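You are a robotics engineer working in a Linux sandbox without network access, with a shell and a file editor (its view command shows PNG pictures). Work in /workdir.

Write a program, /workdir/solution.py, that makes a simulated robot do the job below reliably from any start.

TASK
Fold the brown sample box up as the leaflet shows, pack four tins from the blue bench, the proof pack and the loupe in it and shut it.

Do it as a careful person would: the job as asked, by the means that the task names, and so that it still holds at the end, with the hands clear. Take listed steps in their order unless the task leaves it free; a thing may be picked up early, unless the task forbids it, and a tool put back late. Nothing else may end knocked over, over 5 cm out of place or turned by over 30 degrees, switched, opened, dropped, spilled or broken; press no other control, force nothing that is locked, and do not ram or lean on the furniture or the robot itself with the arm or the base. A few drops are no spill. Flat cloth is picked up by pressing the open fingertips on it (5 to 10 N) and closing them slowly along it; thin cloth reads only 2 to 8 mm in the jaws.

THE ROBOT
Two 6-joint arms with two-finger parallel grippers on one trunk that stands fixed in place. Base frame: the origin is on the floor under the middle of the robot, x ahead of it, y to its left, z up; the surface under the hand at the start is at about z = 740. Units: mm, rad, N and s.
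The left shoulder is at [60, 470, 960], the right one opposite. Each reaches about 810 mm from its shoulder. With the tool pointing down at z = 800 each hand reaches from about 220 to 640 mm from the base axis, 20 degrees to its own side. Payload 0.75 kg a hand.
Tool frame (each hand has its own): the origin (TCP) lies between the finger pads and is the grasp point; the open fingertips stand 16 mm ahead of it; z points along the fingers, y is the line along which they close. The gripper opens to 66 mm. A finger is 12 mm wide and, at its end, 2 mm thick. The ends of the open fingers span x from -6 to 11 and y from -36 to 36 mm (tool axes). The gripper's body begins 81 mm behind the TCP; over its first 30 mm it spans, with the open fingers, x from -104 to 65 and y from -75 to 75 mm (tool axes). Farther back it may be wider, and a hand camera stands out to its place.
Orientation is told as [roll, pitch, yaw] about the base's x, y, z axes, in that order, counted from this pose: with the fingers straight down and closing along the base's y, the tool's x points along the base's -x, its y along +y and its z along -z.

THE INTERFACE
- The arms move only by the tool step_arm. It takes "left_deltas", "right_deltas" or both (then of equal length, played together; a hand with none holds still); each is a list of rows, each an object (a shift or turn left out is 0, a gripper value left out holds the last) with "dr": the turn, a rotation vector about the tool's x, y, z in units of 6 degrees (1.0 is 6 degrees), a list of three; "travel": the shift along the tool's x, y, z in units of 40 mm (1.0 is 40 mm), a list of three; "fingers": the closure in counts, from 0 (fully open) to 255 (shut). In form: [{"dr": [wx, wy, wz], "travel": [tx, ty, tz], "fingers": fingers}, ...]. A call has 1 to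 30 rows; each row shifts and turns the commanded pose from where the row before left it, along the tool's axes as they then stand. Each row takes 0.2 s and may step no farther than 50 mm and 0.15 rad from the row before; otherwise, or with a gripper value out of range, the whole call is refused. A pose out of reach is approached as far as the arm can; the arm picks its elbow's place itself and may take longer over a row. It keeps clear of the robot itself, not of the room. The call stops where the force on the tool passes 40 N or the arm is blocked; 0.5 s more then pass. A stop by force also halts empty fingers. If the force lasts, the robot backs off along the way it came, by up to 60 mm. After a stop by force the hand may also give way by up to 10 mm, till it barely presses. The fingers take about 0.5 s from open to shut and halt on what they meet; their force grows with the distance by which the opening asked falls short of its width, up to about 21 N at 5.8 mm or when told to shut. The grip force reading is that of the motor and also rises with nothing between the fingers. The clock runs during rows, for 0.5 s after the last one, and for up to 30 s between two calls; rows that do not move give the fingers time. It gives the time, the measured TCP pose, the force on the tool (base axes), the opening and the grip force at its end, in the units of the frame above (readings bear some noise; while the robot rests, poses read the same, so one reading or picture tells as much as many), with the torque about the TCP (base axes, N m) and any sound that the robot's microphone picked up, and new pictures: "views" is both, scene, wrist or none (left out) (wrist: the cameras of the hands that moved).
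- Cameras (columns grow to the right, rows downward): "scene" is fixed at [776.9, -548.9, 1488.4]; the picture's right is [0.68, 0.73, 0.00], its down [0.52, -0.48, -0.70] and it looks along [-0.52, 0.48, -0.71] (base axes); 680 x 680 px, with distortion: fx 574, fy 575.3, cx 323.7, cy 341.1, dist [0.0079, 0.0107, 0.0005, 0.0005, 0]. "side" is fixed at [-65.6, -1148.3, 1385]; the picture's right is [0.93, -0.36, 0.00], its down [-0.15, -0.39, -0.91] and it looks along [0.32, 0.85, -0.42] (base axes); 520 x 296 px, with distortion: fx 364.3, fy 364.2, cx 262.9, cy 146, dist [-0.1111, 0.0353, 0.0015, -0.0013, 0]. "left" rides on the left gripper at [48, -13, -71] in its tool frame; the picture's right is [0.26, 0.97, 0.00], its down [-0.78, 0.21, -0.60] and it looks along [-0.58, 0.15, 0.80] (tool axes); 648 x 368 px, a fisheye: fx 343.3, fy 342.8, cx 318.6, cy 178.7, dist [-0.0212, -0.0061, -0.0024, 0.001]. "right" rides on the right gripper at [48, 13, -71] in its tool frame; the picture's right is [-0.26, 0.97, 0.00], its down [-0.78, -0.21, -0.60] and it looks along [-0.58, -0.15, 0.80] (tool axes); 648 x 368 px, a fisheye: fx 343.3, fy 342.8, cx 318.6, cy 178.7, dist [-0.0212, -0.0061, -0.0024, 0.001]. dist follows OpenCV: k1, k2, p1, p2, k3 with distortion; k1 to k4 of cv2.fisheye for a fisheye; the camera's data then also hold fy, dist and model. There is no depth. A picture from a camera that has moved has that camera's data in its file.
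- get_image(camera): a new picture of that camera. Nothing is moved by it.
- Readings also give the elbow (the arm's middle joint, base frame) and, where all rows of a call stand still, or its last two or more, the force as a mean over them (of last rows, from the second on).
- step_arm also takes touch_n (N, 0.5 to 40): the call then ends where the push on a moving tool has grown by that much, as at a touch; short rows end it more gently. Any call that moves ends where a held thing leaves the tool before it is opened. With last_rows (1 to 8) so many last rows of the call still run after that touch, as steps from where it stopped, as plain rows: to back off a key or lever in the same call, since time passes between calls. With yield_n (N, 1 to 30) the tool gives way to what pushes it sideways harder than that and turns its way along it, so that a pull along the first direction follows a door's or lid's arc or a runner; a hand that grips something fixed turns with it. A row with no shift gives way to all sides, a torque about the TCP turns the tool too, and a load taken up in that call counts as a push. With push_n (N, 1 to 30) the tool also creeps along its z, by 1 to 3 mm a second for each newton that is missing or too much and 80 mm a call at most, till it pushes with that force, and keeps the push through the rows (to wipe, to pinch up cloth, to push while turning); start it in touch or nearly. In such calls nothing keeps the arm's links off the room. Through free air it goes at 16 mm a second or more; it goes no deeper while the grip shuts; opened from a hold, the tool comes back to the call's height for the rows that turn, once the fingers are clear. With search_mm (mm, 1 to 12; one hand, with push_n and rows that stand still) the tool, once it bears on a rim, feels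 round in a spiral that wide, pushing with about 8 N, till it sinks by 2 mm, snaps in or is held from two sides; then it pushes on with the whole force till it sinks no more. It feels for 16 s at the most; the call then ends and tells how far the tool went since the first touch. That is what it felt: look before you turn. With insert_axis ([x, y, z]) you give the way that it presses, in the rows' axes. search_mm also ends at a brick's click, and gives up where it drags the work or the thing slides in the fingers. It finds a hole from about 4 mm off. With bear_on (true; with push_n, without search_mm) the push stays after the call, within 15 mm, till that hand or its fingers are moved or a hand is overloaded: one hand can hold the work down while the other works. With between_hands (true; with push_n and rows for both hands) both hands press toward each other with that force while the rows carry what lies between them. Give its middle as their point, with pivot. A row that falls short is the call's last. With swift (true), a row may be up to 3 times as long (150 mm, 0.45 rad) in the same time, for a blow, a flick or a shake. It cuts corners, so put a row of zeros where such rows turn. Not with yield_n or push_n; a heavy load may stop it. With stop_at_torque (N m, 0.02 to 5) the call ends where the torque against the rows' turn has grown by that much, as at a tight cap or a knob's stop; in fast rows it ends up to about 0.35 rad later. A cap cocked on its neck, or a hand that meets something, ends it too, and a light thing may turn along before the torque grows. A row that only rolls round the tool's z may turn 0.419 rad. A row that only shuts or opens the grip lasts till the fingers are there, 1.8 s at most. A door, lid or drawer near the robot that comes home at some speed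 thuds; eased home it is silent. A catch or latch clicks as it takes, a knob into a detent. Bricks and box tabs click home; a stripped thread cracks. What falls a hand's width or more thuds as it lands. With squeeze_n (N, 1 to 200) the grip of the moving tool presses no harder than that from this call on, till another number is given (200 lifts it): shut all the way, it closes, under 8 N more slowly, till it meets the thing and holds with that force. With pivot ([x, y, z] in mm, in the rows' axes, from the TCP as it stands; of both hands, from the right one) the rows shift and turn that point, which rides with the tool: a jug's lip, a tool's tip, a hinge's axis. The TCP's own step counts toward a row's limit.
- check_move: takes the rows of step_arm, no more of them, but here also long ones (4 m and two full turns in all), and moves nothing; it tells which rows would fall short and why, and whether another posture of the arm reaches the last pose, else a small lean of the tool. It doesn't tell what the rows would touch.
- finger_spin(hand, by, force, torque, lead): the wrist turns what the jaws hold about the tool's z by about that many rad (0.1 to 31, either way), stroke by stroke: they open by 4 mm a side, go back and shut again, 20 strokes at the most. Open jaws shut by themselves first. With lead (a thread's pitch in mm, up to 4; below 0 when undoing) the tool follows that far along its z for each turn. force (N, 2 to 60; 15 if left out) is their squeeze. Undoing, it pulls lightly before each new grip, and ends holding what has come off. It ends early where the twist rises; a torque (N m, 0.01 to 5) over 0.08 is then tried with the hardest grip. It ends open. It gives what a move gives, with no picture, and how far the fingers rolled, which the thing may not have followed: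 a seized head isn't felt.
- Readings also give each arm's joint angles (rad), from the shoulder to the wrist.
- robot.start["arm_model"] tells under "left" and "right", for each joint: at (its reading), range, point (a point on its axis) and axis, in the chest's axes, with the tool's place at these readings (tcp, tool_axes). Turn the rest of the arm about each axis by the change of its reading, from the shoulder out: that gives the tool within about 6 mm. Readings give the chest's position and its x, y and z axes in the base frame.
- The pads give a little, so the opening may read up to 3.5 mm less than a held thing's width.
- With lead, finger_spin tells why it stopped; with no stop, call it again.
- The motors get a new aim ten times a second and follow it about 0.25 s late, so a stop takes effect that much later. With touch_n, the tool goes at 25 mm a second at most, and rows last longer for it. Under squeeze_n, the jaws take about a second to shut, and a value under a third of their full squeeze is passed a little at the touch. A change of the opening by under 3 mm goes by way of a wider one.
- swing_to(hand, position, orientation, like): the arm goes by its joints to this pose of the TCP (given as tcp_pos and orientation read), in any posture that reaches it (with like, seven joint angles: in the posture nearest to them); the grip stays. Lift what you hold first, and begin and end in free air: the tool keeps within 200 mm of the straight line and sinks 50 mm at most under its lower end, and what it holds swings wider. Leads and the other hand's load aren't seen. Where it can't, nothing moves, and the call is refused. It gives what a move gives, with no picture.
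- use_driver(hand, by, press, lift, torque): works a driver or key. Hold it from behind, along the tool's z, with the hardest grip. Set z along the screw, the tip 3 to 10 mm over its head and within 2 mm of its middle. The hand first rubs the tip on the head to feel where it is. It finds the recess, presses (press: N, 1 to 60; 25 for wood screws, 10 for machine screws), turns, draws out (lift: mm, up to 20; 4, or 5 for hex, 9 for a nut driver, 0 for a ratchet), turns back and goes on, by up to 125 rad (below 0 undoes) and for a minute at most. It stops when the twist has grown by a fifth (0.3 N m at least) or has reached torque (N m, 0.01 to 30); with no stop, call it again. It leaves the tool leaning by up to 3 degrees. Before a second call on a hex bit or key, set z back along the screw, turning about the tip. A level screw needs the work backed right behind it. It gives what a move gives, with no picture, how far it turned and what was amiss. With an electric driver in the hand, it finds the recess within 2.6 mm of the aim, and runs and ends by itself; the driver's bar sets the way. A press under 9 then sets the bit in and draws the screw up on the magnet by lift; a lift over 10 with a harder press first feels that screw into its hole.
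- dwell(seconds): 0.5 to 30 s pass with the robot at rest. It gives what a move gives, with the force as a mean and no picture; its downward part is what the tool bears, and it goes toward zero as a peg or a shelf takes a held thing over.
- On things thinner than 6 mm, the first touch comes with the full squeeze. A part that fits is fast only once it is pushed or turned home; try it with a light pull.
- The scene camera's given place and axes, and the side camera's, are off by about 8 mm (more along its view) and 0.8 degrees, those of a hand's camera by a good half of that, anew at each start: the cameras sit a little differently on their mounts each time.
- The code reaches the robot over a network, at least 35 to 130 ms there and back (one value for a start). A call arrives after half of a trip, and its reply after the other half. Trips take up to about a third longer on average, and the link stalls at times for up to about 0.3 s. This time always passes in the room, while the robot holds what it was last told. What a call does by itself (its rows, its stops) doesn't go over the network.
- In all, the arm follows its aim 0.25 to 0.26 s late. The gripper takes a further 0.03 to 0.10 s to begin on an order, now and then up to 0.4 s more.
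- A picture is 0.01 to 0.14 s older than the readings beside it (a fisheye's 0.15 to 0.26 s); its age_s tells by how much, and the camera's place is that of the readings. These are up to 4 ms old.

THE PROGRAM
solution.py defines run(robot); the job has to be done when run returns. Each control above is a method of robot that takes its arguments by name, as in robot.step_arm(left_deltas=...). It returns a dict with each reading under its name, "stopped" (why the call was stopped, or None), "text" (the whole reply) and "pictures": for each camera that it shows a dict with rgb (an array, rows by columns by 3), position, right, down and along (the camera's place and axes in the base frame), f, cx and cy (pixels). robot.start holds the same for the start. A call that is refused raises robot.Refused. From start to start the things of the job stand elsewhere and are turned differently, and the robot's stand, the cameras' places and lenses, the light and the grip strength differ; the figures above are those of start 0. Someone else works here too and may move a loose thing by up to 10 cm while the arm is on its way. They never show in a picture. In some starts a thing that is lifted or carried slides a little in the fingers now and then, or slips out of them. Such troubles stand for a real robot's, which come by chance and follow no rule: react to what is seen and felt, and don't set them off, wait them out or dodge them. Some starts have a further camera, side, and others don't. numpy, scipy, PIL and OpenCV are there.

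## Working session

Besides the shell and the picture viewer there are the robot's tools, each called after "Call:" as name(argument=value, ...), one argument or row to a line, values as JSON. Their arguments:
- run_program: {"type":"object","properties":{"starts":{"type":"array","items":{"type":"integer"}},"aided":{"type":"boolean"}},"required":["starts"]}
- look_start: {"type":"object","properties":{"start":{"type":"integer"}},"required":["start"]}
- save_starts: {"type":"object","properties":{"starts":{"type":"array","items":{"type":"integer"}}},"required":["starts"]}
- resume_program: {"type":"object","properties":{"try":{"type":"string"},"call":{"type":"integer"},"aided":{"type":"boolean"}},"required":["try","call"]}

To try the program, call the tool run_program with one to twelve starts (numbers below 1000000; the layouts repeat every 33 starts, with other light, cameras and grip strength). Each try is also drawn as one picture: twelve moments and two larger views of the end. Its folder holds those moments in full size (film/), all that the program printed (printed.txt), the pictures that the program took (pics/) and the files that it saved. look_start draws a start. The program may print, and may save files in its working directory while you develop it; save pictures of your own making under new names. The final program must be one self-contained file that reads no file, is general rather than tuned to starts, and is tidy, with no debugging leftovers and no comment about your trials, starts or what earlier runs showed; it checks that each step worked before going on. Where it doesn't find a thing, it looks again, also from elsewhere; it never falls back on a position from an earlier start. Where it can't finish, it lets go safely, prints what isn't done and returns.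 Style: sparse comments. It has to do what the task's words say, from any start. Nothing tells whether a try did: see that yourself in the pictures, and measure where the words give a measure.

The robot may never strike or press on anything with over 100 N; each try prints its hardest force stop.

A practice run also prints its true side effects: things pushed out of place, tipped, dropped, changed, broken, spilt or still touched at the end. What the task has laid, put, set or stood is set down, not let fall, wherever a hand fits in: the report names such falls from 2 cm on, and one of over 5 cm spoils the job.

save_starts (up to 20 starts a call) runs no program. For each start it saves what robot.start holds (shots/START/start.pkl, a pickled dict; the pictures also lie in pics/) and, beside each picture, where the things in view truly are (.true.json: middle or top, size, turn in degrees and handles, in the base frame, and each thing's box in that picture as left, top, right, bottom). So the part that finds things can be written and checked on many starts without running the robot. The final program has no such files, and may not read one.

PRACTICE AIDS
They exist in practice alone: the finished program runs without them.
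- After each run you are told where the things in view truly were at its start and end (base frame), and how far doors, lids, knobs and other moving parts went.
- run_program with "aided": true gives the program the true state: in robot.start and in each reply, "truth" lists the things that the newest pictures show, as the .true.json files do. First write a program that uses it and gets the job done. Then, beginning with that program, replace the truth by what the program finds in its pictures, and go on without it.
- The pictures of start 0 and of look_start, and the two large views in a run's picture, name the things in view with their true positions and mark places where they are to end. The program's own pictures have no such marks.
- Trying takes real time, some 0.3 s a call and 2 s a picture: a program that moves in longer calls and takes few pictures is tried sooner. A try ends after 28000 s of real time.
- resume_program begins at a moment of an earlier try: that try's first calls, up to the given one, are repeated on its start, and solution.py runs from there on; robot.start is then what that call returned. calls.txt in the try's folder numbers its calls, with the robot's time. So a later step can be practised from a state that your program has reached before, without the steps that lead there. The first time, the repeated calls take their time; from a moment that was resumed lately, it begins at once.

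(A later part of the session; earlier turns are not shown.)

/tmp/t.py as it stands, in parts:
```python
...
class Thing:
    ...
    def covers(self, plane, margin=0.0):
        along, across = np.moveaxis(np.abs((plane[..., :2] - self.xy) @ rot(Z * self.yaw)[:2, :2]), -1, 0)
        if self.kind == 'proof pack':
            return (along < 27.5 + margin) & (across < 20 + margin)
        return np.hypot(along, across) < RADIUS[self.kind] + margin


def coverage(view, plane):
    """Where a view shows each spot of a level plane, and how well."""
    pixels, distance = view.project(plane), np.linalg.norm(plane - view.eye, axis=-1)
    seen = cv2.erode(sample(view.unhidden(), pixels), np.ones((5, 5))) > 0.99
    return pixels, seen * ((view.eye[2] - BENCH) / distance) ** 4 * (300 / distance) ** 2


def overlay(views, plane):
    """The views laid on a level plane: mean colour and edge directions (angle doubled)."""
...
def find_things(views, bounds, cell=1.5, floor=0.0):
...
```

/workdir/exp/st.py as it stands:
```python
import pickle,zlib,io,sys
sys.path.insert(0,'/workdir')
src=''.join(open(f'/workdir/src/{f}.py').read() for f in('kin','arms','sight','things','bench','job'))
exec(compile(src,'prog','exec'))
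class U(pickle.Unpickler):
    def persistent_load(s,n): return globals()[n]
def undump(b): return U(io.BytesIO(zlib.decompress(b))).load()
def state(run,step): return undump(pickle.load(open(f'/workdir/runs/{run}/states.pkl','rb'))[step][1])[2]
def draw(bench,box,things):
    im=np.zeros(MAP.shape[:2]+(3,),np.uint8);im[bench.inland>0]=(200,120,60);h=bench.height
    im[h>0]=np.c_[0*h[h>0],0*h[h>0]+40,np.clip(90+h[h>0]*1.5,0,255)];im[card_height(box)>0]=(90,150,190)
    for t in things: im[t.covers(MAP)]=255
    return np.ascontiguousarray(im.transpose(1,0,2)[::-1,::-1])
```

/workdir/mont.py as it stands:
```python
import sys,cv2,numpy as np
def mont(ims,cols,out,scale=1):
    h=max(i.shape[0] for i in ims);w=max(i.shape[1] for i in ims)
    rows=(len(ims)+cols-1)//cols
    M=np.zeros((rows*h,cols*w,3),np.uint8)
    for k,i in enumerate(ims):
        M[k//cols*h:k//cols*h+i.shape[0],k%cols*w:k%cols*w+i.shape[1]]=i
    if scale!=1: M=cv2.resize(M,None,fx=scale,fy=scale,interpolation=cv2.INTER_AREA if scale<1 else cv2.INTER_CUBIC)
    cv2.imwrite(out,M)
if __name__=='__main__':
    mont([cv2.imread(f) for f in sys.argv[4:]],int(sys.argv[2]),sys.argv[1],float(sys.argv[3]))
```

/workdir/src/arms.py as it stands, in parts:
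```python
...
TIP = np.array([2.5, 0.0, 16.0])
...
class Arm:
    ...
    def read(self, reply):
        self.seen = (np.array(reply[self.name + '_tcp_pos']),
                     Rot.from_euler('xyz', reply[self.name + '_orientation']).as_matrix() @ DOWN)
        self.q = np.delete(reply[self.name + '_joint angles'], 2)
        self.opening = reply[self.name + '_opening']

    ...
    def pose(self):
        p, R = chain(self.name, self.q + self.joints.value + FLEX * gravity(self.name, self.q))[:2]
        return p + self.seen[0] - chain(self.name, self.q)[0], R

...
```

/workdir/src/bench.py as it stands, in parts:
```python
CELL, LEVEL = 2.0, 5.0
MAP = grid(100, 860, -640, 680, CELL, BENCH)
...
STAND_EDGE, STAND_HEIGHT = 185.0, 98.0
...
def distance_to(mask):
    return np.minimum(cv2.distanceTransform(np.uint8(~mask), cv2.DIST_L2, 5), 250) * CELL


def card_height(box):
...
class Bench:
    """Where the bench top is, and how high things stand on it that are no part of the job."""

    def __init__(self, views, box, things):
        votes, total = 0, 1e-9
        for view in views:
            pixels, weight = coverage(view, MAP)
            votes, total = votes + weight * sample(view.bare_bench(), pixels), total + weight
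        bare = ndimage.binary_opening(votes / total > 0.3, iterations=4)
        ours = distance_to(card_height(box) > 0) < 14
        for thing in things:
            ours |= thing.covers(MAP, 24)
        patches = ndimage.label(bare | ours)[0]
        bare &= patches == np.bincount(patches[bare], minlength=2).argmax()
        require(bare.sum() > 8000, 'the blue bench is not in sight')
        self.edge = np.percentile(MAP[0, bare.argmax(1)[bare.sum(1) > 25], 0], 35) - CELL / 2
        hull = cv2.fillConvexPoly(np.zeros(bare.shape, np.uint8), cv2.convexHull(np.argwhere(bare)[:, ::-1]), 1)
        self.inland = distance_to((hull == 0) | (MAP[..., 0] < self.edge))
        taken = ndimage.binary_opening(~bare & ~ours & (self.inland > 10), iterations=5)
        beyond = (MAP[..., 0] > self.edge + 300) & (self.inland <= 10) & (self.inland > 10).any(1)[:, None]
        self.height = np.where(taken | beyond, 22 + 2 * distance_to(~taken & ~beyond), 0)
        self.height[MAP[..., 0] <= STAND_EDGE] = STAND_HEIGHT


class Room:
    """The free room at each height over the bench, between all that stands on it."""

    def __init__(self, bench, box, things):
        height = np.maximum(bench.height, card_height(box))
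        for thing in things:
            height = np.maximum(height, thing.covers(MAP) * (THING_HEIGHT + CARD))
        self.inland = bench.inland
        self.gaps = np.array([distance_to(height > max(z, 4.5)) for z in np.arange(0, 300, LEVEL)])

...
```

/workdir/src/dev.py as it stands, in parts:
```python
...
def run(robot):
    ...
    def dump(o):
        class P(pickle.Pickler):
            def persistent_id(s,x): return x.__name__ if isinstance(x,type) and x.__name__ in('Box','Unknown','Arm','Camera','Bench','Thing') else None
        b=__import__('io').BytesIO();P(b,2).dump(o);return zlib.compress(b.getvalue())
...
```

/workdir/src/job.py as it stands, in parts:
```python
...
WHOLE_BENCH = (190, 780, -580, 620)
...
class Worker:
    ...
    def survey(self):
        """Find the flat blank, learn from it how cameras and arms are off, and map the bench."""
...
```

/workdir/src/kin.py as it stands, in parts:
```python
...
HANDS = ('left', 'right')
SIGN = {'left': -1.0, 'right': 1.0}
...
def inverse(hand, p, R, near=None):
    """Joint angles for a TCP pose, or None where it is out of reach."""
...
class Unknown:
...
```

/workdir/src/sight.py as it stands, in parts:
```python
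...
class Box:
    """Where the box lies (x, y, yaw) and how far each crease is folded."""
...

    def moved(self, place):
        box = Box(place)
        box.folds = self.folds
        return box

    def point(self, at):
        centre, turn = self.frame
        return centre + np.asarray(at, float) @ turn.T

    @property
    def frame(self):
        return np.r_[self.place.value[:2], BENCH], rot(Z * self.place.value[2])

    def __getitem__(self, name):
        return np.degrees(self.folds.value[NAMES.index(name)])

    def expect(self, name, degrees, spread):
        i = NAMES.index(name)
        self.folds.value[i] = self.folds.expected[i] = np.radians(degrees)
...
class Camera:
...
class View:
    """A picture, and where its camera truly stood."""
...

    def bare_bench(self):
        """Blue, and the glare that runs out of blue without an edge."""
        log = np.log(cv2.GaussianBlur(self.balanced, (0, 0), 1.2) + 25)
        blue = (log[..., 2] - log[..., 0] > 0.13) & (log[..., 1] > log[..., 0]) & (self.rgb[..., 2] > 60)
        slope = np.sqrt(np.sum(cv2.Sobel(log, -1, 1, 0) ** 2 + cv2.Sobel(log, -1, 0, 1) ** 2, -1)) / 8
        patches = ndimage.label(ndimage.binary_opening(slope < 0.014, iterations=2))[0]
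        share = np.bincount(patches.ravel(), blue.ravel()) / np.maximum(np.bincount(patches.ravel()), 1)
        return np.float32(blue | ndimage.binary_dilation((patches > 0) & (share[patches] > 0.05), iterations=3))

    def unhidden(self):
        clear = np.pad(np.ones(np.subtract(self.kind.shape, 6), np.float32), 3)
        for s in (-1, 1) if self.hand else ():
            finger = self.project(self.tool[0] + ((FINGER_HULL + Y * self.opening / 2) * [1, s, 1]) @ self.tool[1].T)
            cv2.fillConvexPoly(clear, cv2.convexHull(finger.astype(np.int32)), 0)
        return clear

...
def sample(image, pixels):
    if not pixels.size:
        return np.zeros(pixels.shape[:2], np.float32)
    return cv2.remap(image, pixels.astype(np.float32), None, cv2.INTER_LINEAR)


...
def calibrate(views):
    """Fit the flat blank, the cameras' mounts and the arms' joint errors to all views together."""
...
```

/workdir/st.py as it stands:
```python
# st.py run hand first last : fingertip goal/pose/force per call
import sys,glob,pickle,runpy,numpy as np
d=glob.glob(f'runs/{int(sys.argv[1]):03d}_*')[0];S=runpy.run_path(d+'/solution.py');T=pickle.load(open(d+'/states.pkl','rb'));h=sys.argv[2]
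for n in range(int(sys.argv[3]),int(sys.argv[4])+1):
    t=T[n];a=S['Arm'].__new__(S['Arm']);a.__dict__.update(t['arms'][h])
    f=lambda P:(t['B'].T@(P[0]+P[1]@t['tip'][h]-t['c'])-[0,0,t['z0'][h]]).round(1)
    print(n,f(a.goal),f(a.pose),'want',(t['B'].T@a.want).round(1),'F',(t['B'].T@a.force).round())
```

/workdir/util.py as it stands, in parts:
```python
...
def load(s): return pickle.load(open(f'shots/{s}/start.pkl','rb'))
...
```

```bash
cd /workdir && cat >> exp/st.py <<'E'
import glob,json,os,types
from PIL import Image
from mont import mont
np.set_printoptions(suppress=True,linewidth=190)
def fake_arm(h,p,opening=66):
    s=-SIGN[h];M=Rot.from_matrix(np.c_[[.2588*s,.9659,0],[-.777,.208*s,-.595],[-.575,.154*s,.804]]).as_matrix()
    R=Rot.from_matrix(np.c_[p['right'],p['down'],p['along']]).as_matrix()@M.T;t=np.array(p['position'])-R@[48,-13*s,-71]
    return types.SimpleNamespace(name=h,q=inverse(h,t,R),seen=(t,R),opening=opening)
def pics(run,lo=1,hi=9999):
    for f in sorted(glob.glob(f'/workdir/runs/{run}/pics/*.png')):
        n,h=os.path.basename(f)[:-4].split('_')
        if lo<=int(n)<=hi and h!='side':
            p=json.load(open(f[:-4]+'.json'));p['rgb']=np.array(Image.open(f).convert('RGB'));yield int(n),h,p
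def survey_views(run):
    cache=f'/workdir/runs/{run}/survey.pkl';P=[]
    for n,h,p in pics(run):
        P.append((h,p))
        if run[:3]!='046' and h=='scene' and len(P)>5: break
    if os.path.exists(f'/workdir/runs/{run}/states.pkl'):
        d=state(run,1);cams,box,things=d['cameras'],d['box'],d['things']
    elif os.path.exists(cache): cams,box,things=pickle.load(open(cache,'rb'))
    else:
        cams={h:Camera(Unknown([.02,.008,.008,.025,.03,.03])) for h in HANDS}|{'scene':Camera()}
        V=[View(cams[h],p,fake_arm(h,p) if h in HANDS else None) for h,p in P];box=calibrate(V)
        things=find_things(V,WHOLE_BENCH)[:6];pickle.dump((cams,box,things),open(cache,'wb'))
    return [View(cams[h],p,fake_arm(h,p) if h in HANDS else None) for h,p in P],box,things
E
nproc; python3 - <<'E'
exec(open('/workdir/exp/st.py').read())
ims=[]
for s in (45,46,53):
    V,box,things=survey_views(f'047_start{s}')
    colour,edges=overlay(V,MAP)
    votes=total=1e-9
    for v in V:
        px,w=coverage(v,MAP);votes=votes+w*sample(v.bare_bench(),px);total=total+w
    T=lambda a:np.ascontiguousarray(np.clip(a,0,255).astype(np.uint8).transpose(1,0,2)[::-1,::-1])
    ims+=[T(colour[...,::-1]),T(np.dstack([np.abs(edges)*400]*3)),T(np.dstack([votes/total*255]*3))]
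mont(ims,3,'/workdir/view/a.png',0.9)
E
```

```text
2
```

View /workdir/view/a.png

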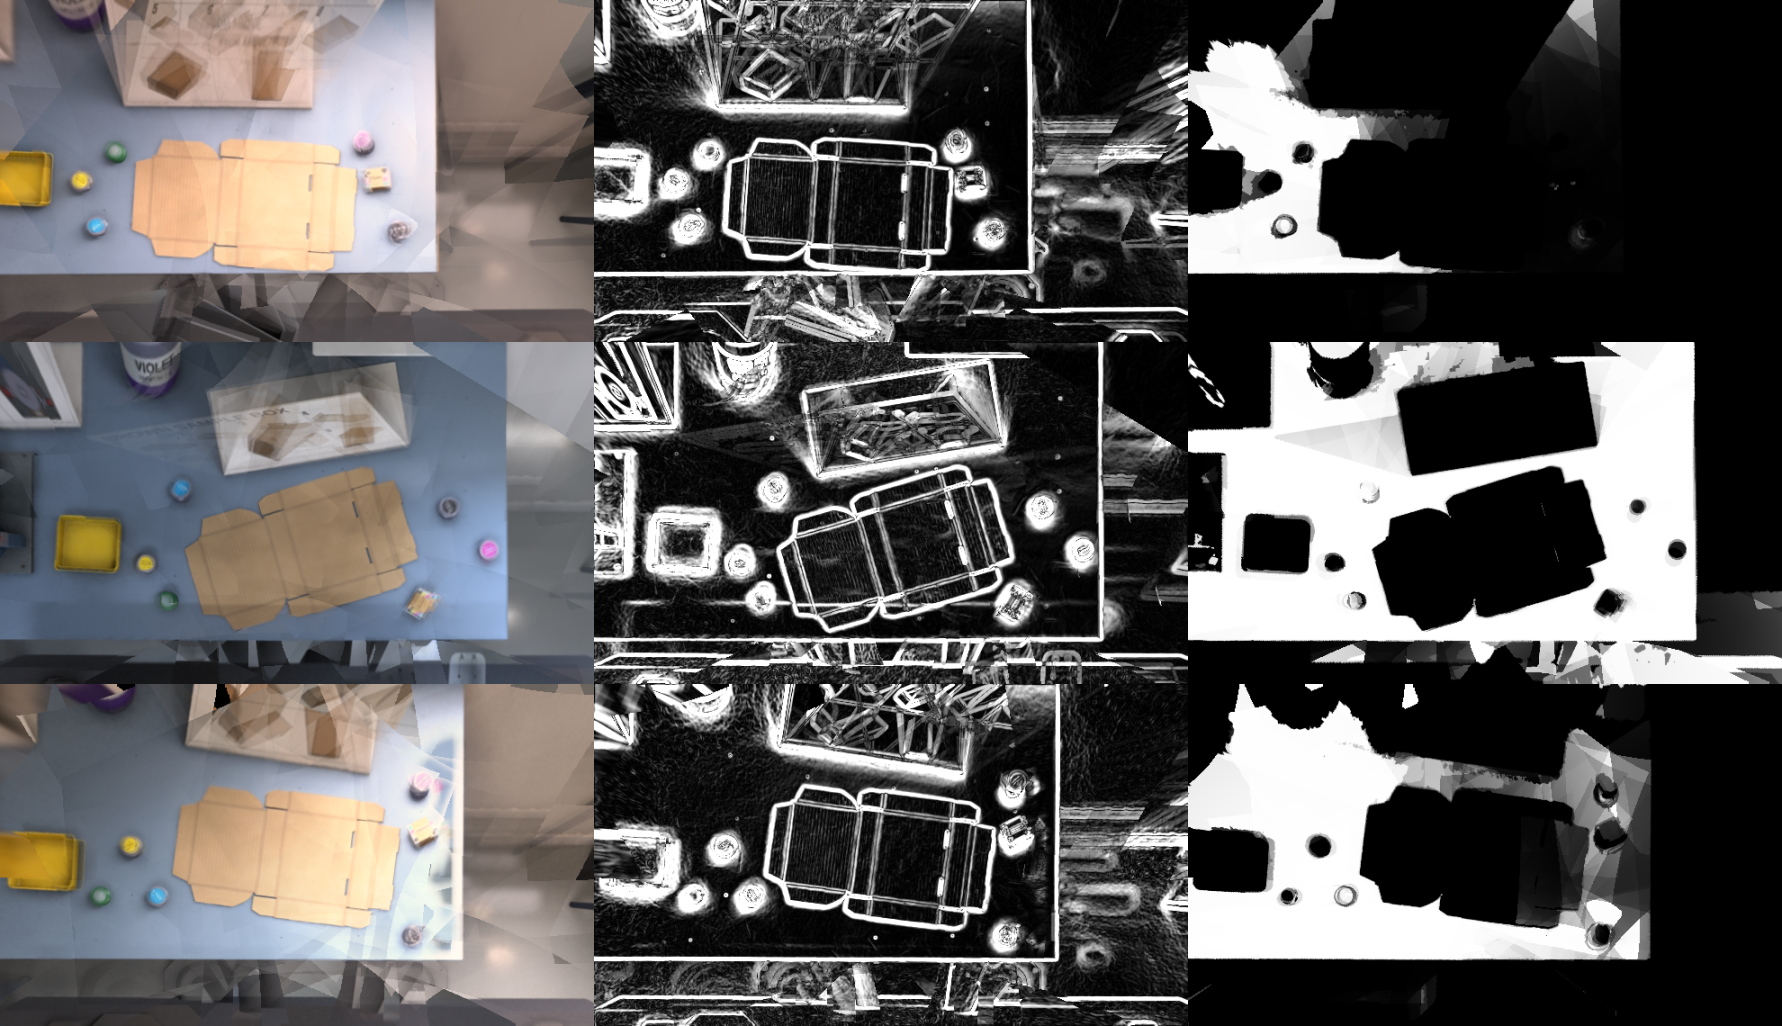

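```bash
cd /workdir && cat > exp/ov.py <<'E'
exec(open('/workdir/exp/st.py').read())
for run in sys.argv[1:]:
    run=os.path.basename(run)
    try:
        V,box,things=survey_views(run)
        colour,edges=overlay(V,MAP)
        pickle.dump((np.float16(colour),np.complex64(edges),box.place.value,[(t.kind,t.xy,t.yaw) for t in things]),open(f'/workdir/runs/{run}/map.pkl','wb'))
    except Exception as e: print(run,repr(e))
E
(ls -d runs/046_* runs/047_* | xargs -P2 -n9 python3 exp/ov.py) 2>&1 | tail; python3 - <<'E'
exec(open('/workdir/exp/st.py').read())
for f in sorted(glob.glob('/workdir/runs/*/map.pkl')):
    colour,edges,place,th=pickle.load(open(f,'rb'));box=Box(place)
    ours=distance_to(card_height(box)>0)<8
    x,y=MAP[0,:,0],MAP[:,0,1]
    e=np.where(ours,np.nan,ndimage.maximum_filter1d(edges.real,3,1))[(y>-230)&(y<500)]
    p=np.nanpercentile(e,30,0)
    pk=[i for i in range(len(x)) if p[i]==p[max(0,i-3):i+4].max() and p[i]>.15]
    q=np.percentile(ndimage.maximum_filter1d(-edges.real,3,0)[:,(x>310)&(x<680)],30,1)
    qk=[i for i in range(len(y)) if q[i]==q[max(0,i-3):i+4].max() and q[i]>.15]
    print(f[-13:-8],[(int(x[i]),round(float(p[i]),2)) for i in pk],[(int(y[i]),round(float(q[i]),2)) for i in qk])
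E
```

```text
art33 [(198, 0.65), (280, 0.25)] [(-450, 0.97), (-448, 0.97)]
art34 [(200, 0.74), (282, 0.26)] [(-506, 0.93), (-504, 0.93), (-278, 0.25), (-214, 0.26), (134, 0.57)]
art35 [(146, 0.45), (254, 0.96), (282, 0.23)] [(-494, 0.99), (556, 0.7)]
art36 [(104, 0.95), (106, 0.95), (154, 0.19), (246, 0.78), (278, 0.67)] [(-452, 0.9), (-450, 0.9), (-448, 0.9)]
art37 [(252, 0.92)] [(-396, 0.98), (-394, 0.98), (-392, 0.98)]
art38 [(204, 0.96)] [(-350, 0.95), (-348, 0.95)]
art39 [(134, 0.3), (166, 0.19), (252, 0.96)] [(-296, 0.95), (-294, 0.95)]
art40 [(254, 0.97)] [(-346, 0.93), (-344, 0.93)]
art41 [(136, 0.16), (300, 0.96)] [(-356, 0.95)]
art42 [(154, 0.16), (206, 0.98), (802, 0.3)] [(-348, 0.99), (-346, 0.99)]
art43 [(172, 0.18), (254, 0.73), (286, 0.55)] [(-398, 0.93), (-396, 0.93), (648, 0.7), (650, 0.7), (652, 0.7), (664, 0.77)]
art44 [(202, 0.91), (284, 0.4)] [(-396, 0.83), (-394, 0.83), (646, 0.52)]
art45 [(252, 0.97), (850, 0.22)] [(-290, 0.98), (-288, 0.98), (-16, 0.24)]
art46 [(144, 0.29), (196, 0.74)] [(-448, 0.75), (-446, 0.75), (602, 0.85), (604, 0.85)]
art49 [(254, 0.97)] [(-448, 0.9), (596, 0.45), (598, 0.45), (610, 0.56)]
art53 [(144, 0.23), (160, 0.17), (246, 0.98), (248, 0.98)] [(-350, 0.96), (-348, 0.96)]
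art57 [(156, 0.31), (208, 0.76), (296, 0.25)] [(-402, 0.78), (-244, 0.15), (-204, 0.16), (-152, 0.21), (642, 0.48), (650, 0.59)]
```

```bash
cd /workdir && python3 - <<'E'
s=open('src/bench.py').read()
a=s.index("    def __init__(self, views, box, things):\n        votes");b=s.index("class Room:")
s=s[:a]+'''    def __init__(self, edges):
        x, y = MAP[0, :, 0], MAP[:, 0, 1]
        across = ndimage.maximum_filter1d(-edges.real, 3, 0)
        lines = np.percentile(across[:, (x > 310) & (x < 680)], 30, 1) * (y < -200)
        end = np.flatnonzero(lines >= 0.7 * lines.max())[-1] - 1
        corner = np.convolve(across[end], np.repeat([1, -1], 15), 'same') / 30
        lines = np.percentile(ndimage.maximum_filter1d(edges.real, 3, 1)[end:], [40, 55, 70], 0).mean(0)
        self.edge = x[np.argmax((lines + corner * (lines > 0.3)) * (x > STAND_EDGE) * (x < 380))]
        self.inland = distance_to((MAP[..., 0] < self.edge) | (MAP[..., 1] < min(y[end], -200)))
        self.plain = cv2.GaussianBlur(np.abs(edges), (0, 0), 1) < 0.35
        self.height = np.zeros(self.plain.shape)

    def find_fixtures(self, box, things):
        ours = distance_to(card_height(box) > 0) < 10
        for thing in things:
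            ours |= thing.covers(MAP, 22)
        patches = ndimage.label(self.plain & ~ours & (self.inland > 10))[0]
        shore = np.bincount(patches[ndimage.binary_dilation(ours, iterations=2)], minlength=patches.max() + 1)
        bare = (patches > 0) & (shore[patches] > 20)
        taken = ndimage.binary_opening(~bare & ~ours & (self.inland > 10), iterations=6)
        self.height = np.where(taken, 22 + 2 * distance_to(~taken), 0)
        self.height[MAP[..., 0] <= STAND_EDGE] = STAND_HEIGHT


'''+s[b:]
open('src/bench.py','w').write(s)
E
cat > exp/maps.py <<'E'
exec(open('/workdir/exp/st.py').read())
ims=[]
for f in sorted(glob.glob('/workdir/runs/*/map.pkl')):
    colour,edges,place,th=pickle.load(open(f,'rb'));box=Box(place);things=[Thing(*t) for t in th]
    b=Bench(edges);b.find_fixtures(box,things)
    im=draw(b,box,things);c=np.ascontiguousarray(np.clip(np.float32(colour[...,::-1]),0,255).astype(np.uint8).transpose(1,0,2)[::-1,::-1])
    im=cv2.addWeighted(im,.45,c,.55,0);cv2.putText(im,f[-10:-8]+' %d'%b.edge,(5,30),0,1,(0,255,255),2);ims.append(im)
mont(ims,5,'/workdir/view/a.png',0.55)
E
python3 exp/maps.py
```

```text
(no output)
```

View /workdir/view/a.png

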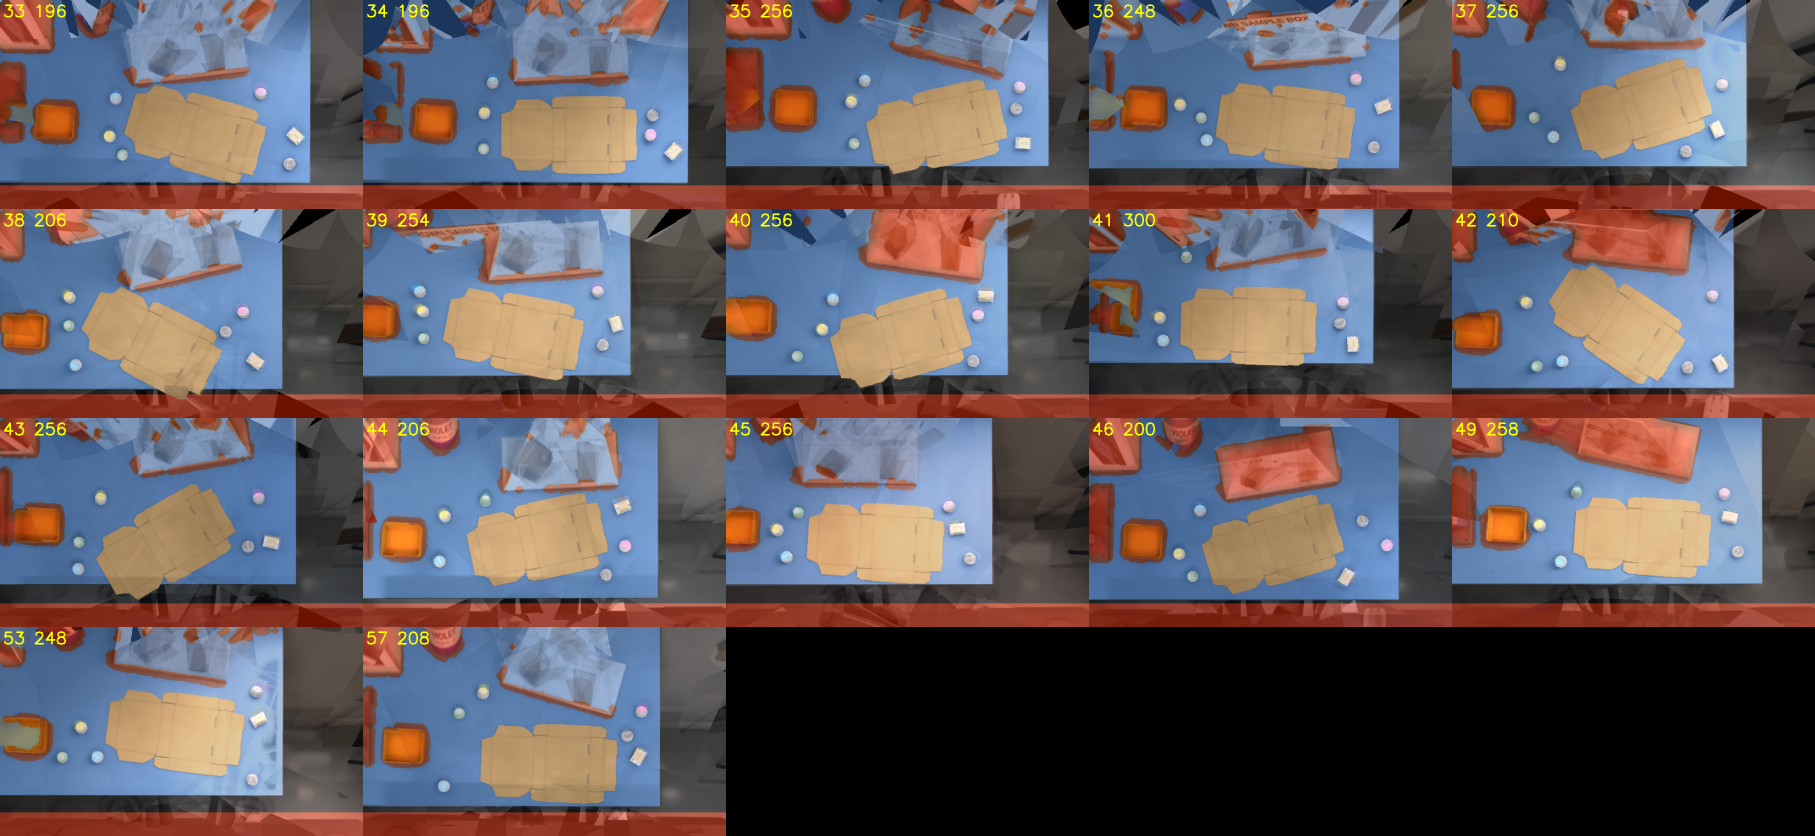

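```bash
cd /workdir && python3 - <<'E'
s=open('src/bench.py').read()
s=s.replace("""iterations=6)
        self.height = np.where(taken""","""iterations=4)
        taken |= np.maximum.accumulate(taken & (MAP[..., 0] > self.edge + 310), 1)
        taken = (distance_to(distance_to(taken) > 45) > 44) & ~ours
        self.height = np.where(taken""").replace("* (x < 380))]\n","* (x < 380))] - CELL\n")
open('src/bench.py','w').write(s)
s=open('src/sight.py').read()
a=s.index("    def bare_bench");b=s.index("    def unhidden")
s=s[:a]+s[b:]
s=s.replace("""    @property
    def frame(self):""","""    def pose(self, point, R, tip=TIP):
        R = self.frame[1] @ R
        return self.point(point) - R @ tip, R

    @property
    def frame(self):""").replace("""    def moved(self, place):
        box = Box(place)
        box.folds = self.folds
        return box

""","")
open('src/sight.py','w').write(s)
E
grep -n "moved(" src/*.py mock.py; python3 exp/maps.py; cat mock.py
```

```text
src/job.py:172:        require(not has_moved(first, views[-1]), 'the blank was moved meanwhile')
src/sight.py:352:def has_moved(before, after):
# kinematic dry run of the dev build: python3 mock.py start...   (perception replaced by truth)
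import sys,pickle,numpy as np,util,traceback,time
from scipy.spatial.transform import Rotation as Rot
from scipy.spatial.distance import cdist
S={'__name__':'sol'};exec(compile(open('solution.py').read(),'solution.py','exec'),S);globals().update({k:v for k,v in S.items() if k[0]!='_'})
src=open('exp/off.py').read();exec(src[src.index('REF='):src.index('def draw')])
class Mock:
    class Refused(Exception):pass
    def __init__(s,n):
        s.n=n;s.start=util.load(n);s.r=dict(s.start);s.aim={h:Arm(h,s.start).aim for h in HANDS};s.stat={};s.trail=[]
    def attach(s,g,G):
        s.g=g;T=util.truth(s.n);s.room=None
        def look(hands,spot,scene=True):
            for h in hands: g.let_go(h)
            g.rig.fly({h:station(h,spot) for h in hands},opening=66,hold=2);return []
        g.look=look
        def survey():
            look(HANDS,OVER_THINGS[1])
            for h in HANDS:
                for sp in OVER_BLANK+OVER_THINGS[:1]: look([h],sp)
            look(HANDS,LOOKOUT)
            g.box=Box(boxpose(T));g.things=[Thing(t['name'],t['centre'][:2],np.radians(t['yaw'])) for t in T if t['name'] in WANTED]
            V=[View(Camera(),p) for p in s.start['pictures'].values()]
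            for v in V: v.bare_bench=(lambda b,v:lambda:np.maximum(b(),0))(v.bare_bench,v)
            g.bench=Bench(V,g.box,g.things);b=g.bench
            b.edge=min((195,245,295),key=lambda e:abs(e+20-b.edge))
            rows=(b.inland>0).any(1);b.inland=distance_to((MAP[...,0]<b.edge)|~rows[:,None])
            b.height[(MAP[...,0]>185)&(MAP[...,0]<b.edge+340)]=0
            for t in g.things: b.height[t.covers(MAP,70)&(MAP[...,0]>185)]=0
            g.work=np.array([WORK_X,np.clip(g.box.point([0,70,0])[1]-70,*WORK_Y),0.])+OFF
        g.survey=survey
        def locate(hands=HANDS,creases=None,spot=LOOKOUT):
            look(hands,spot)
            for k,v in (creases or {}).items(): g.box.expect(k,v[0],5)
            if 'flap' in (creases or {}): g.box.expect('back',25,5)
            return []
        g.locate=locate
        g.view=lambda h:None;G['find_things']=lambda V,b,**k:list(s.packed) if k else [t for t in g.things]
        s.packed=[];bring=g.bring
        def bring2(t,R,route,end):
            bring(t,R,route,end);xy=(end[0]+end[1]@GRIP)[:2]
            if g.inside(xy): s.packed.append(Thing(t.kind,xy,np.arctan2(end[1][1,1],end[1][0,1])+np.pi/2))
            s.trail.append('%s%s>%s n%d h%d t%.0f'%(t.kind[0],f0(t.xy),f0(xy-g.work[:2]*g.inside(xy)),len(route),max(r[1] for r in route),np.degrees(np.arccos(-R[2,2]))))
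        g.bring=bring2
    def note(s,k,v):
        step=[l for l in LOG if l.startswith('STEP')][-1].split()[1];d=s.stat.setdefault(k,{});d[step]=min(d.get(step,1e9),v)
        if v<dict(reach=12,q5=12,lim=6,stand=15,hands=22)[k]: log('  LOW',k,'%.0f'%v,getattr(s,'who','') if k=='hands' else '')
    def step_arm(s,**k):
        r=dict(s.r);r['stopped']=None;n=max(len(k.get(h+'_deltas',[])) for h in HANDS);r['time_s']+=n*.2+.6
        for i in range(n):
            P={}
            for h in HANDS:
                if h+'_deltas' in k:
                    row=k[h+'_deltas'][i];p,R=s.aim[h];t=np.array(row['travel'])*40;d=np.array(row['dr'])*np.radians(6)
                    assert np.linalg.norm(t)<=50 and np.linalg.norm(d)<=.15
                    s.aim[h]=(p+R@t,R@rot(d))
                    if 'fingers' in row:
                        w=66*(1-row['fingers']/255);f=sys._getframe()
                        while f and w<1:
                            if f.f_code.co_name=='clamp': w=f.f_locals['thinnest']+1
                            f=f.f_back
                        r[h+'_opening']=w
                    q=inverse(h,*s.aim[h],near=np.delete(r[h+'_joint angles'],2))
                    s.note('reach',605.9-np.linalg.norm(s.aim[h][0]-s.aim[h][1][:,2]*PALM-shoulder(h)));s.note('q5',np.degrees(q[4]));s.note('lim',np.degrees(np.minimum(q-Q_LOW,Q_HIGH-q).min()))
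                    q=q+SAG*gravity(h,q);p,R=chain(h,q)[:2]
                    r[h+'_tcp_pos']=p;r[h+'_orientation']=Rot.from_matrix(R@DOWN).as_euler('xyz');r[h+'_joint angles']=np.insert(q,2,0)
                pts=np.r_[hand_points(r[h+'_opening']),[(x,y,z) for x in(-30,30) for y in(-30,30) for z in(-140,-170,-200,-230)]]
                P[h]=W=s.aim[h][0]+pts@s.aim[h][1].T
                s.note('stand',np.maximum(W[:,0]-180,np.maximum(W[:,2]-833,773-W[:,2])).min())
            D=cdist(*P.values());i,j=np.unravel_index(D.argmin(),D.shape);s.who=f0(pts[i])+f0(pts[j])+f0(P['left'][i]-P['right'][j]);s.note('hands',D.min())
        s.r=r;return r
    def dwell(s,seconds): s.r=dict(s.r);s.r['time_s']+=seconds;return s.r
OFF=np.array([float(x) for x in ([a[4:] for a in sys.argv if a.startswith('off=')]+['0,0,0'])[0].split(',')])
for n in [int(a) for a in sys.argv[1:] if a.isdigit()]:
    LOG.clear();m=Mock(n);t=time.time();print('##',n,end=' ');S['run'](m)
    print('  ','; '.join(m.trail),'%.0fs'%(time.time()-t))
    print('  ',' | '.join(k+' '+' '.join('%s:%.0f'%kv for kv in m.stat[k].items() if kv[1]<lim) for k,lim in dict(reach=20,q5=20,lim=10,stand=20,hands=30).items()))
    open('/tmp/mock.log','w').write('\n'.join(LOG))
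```

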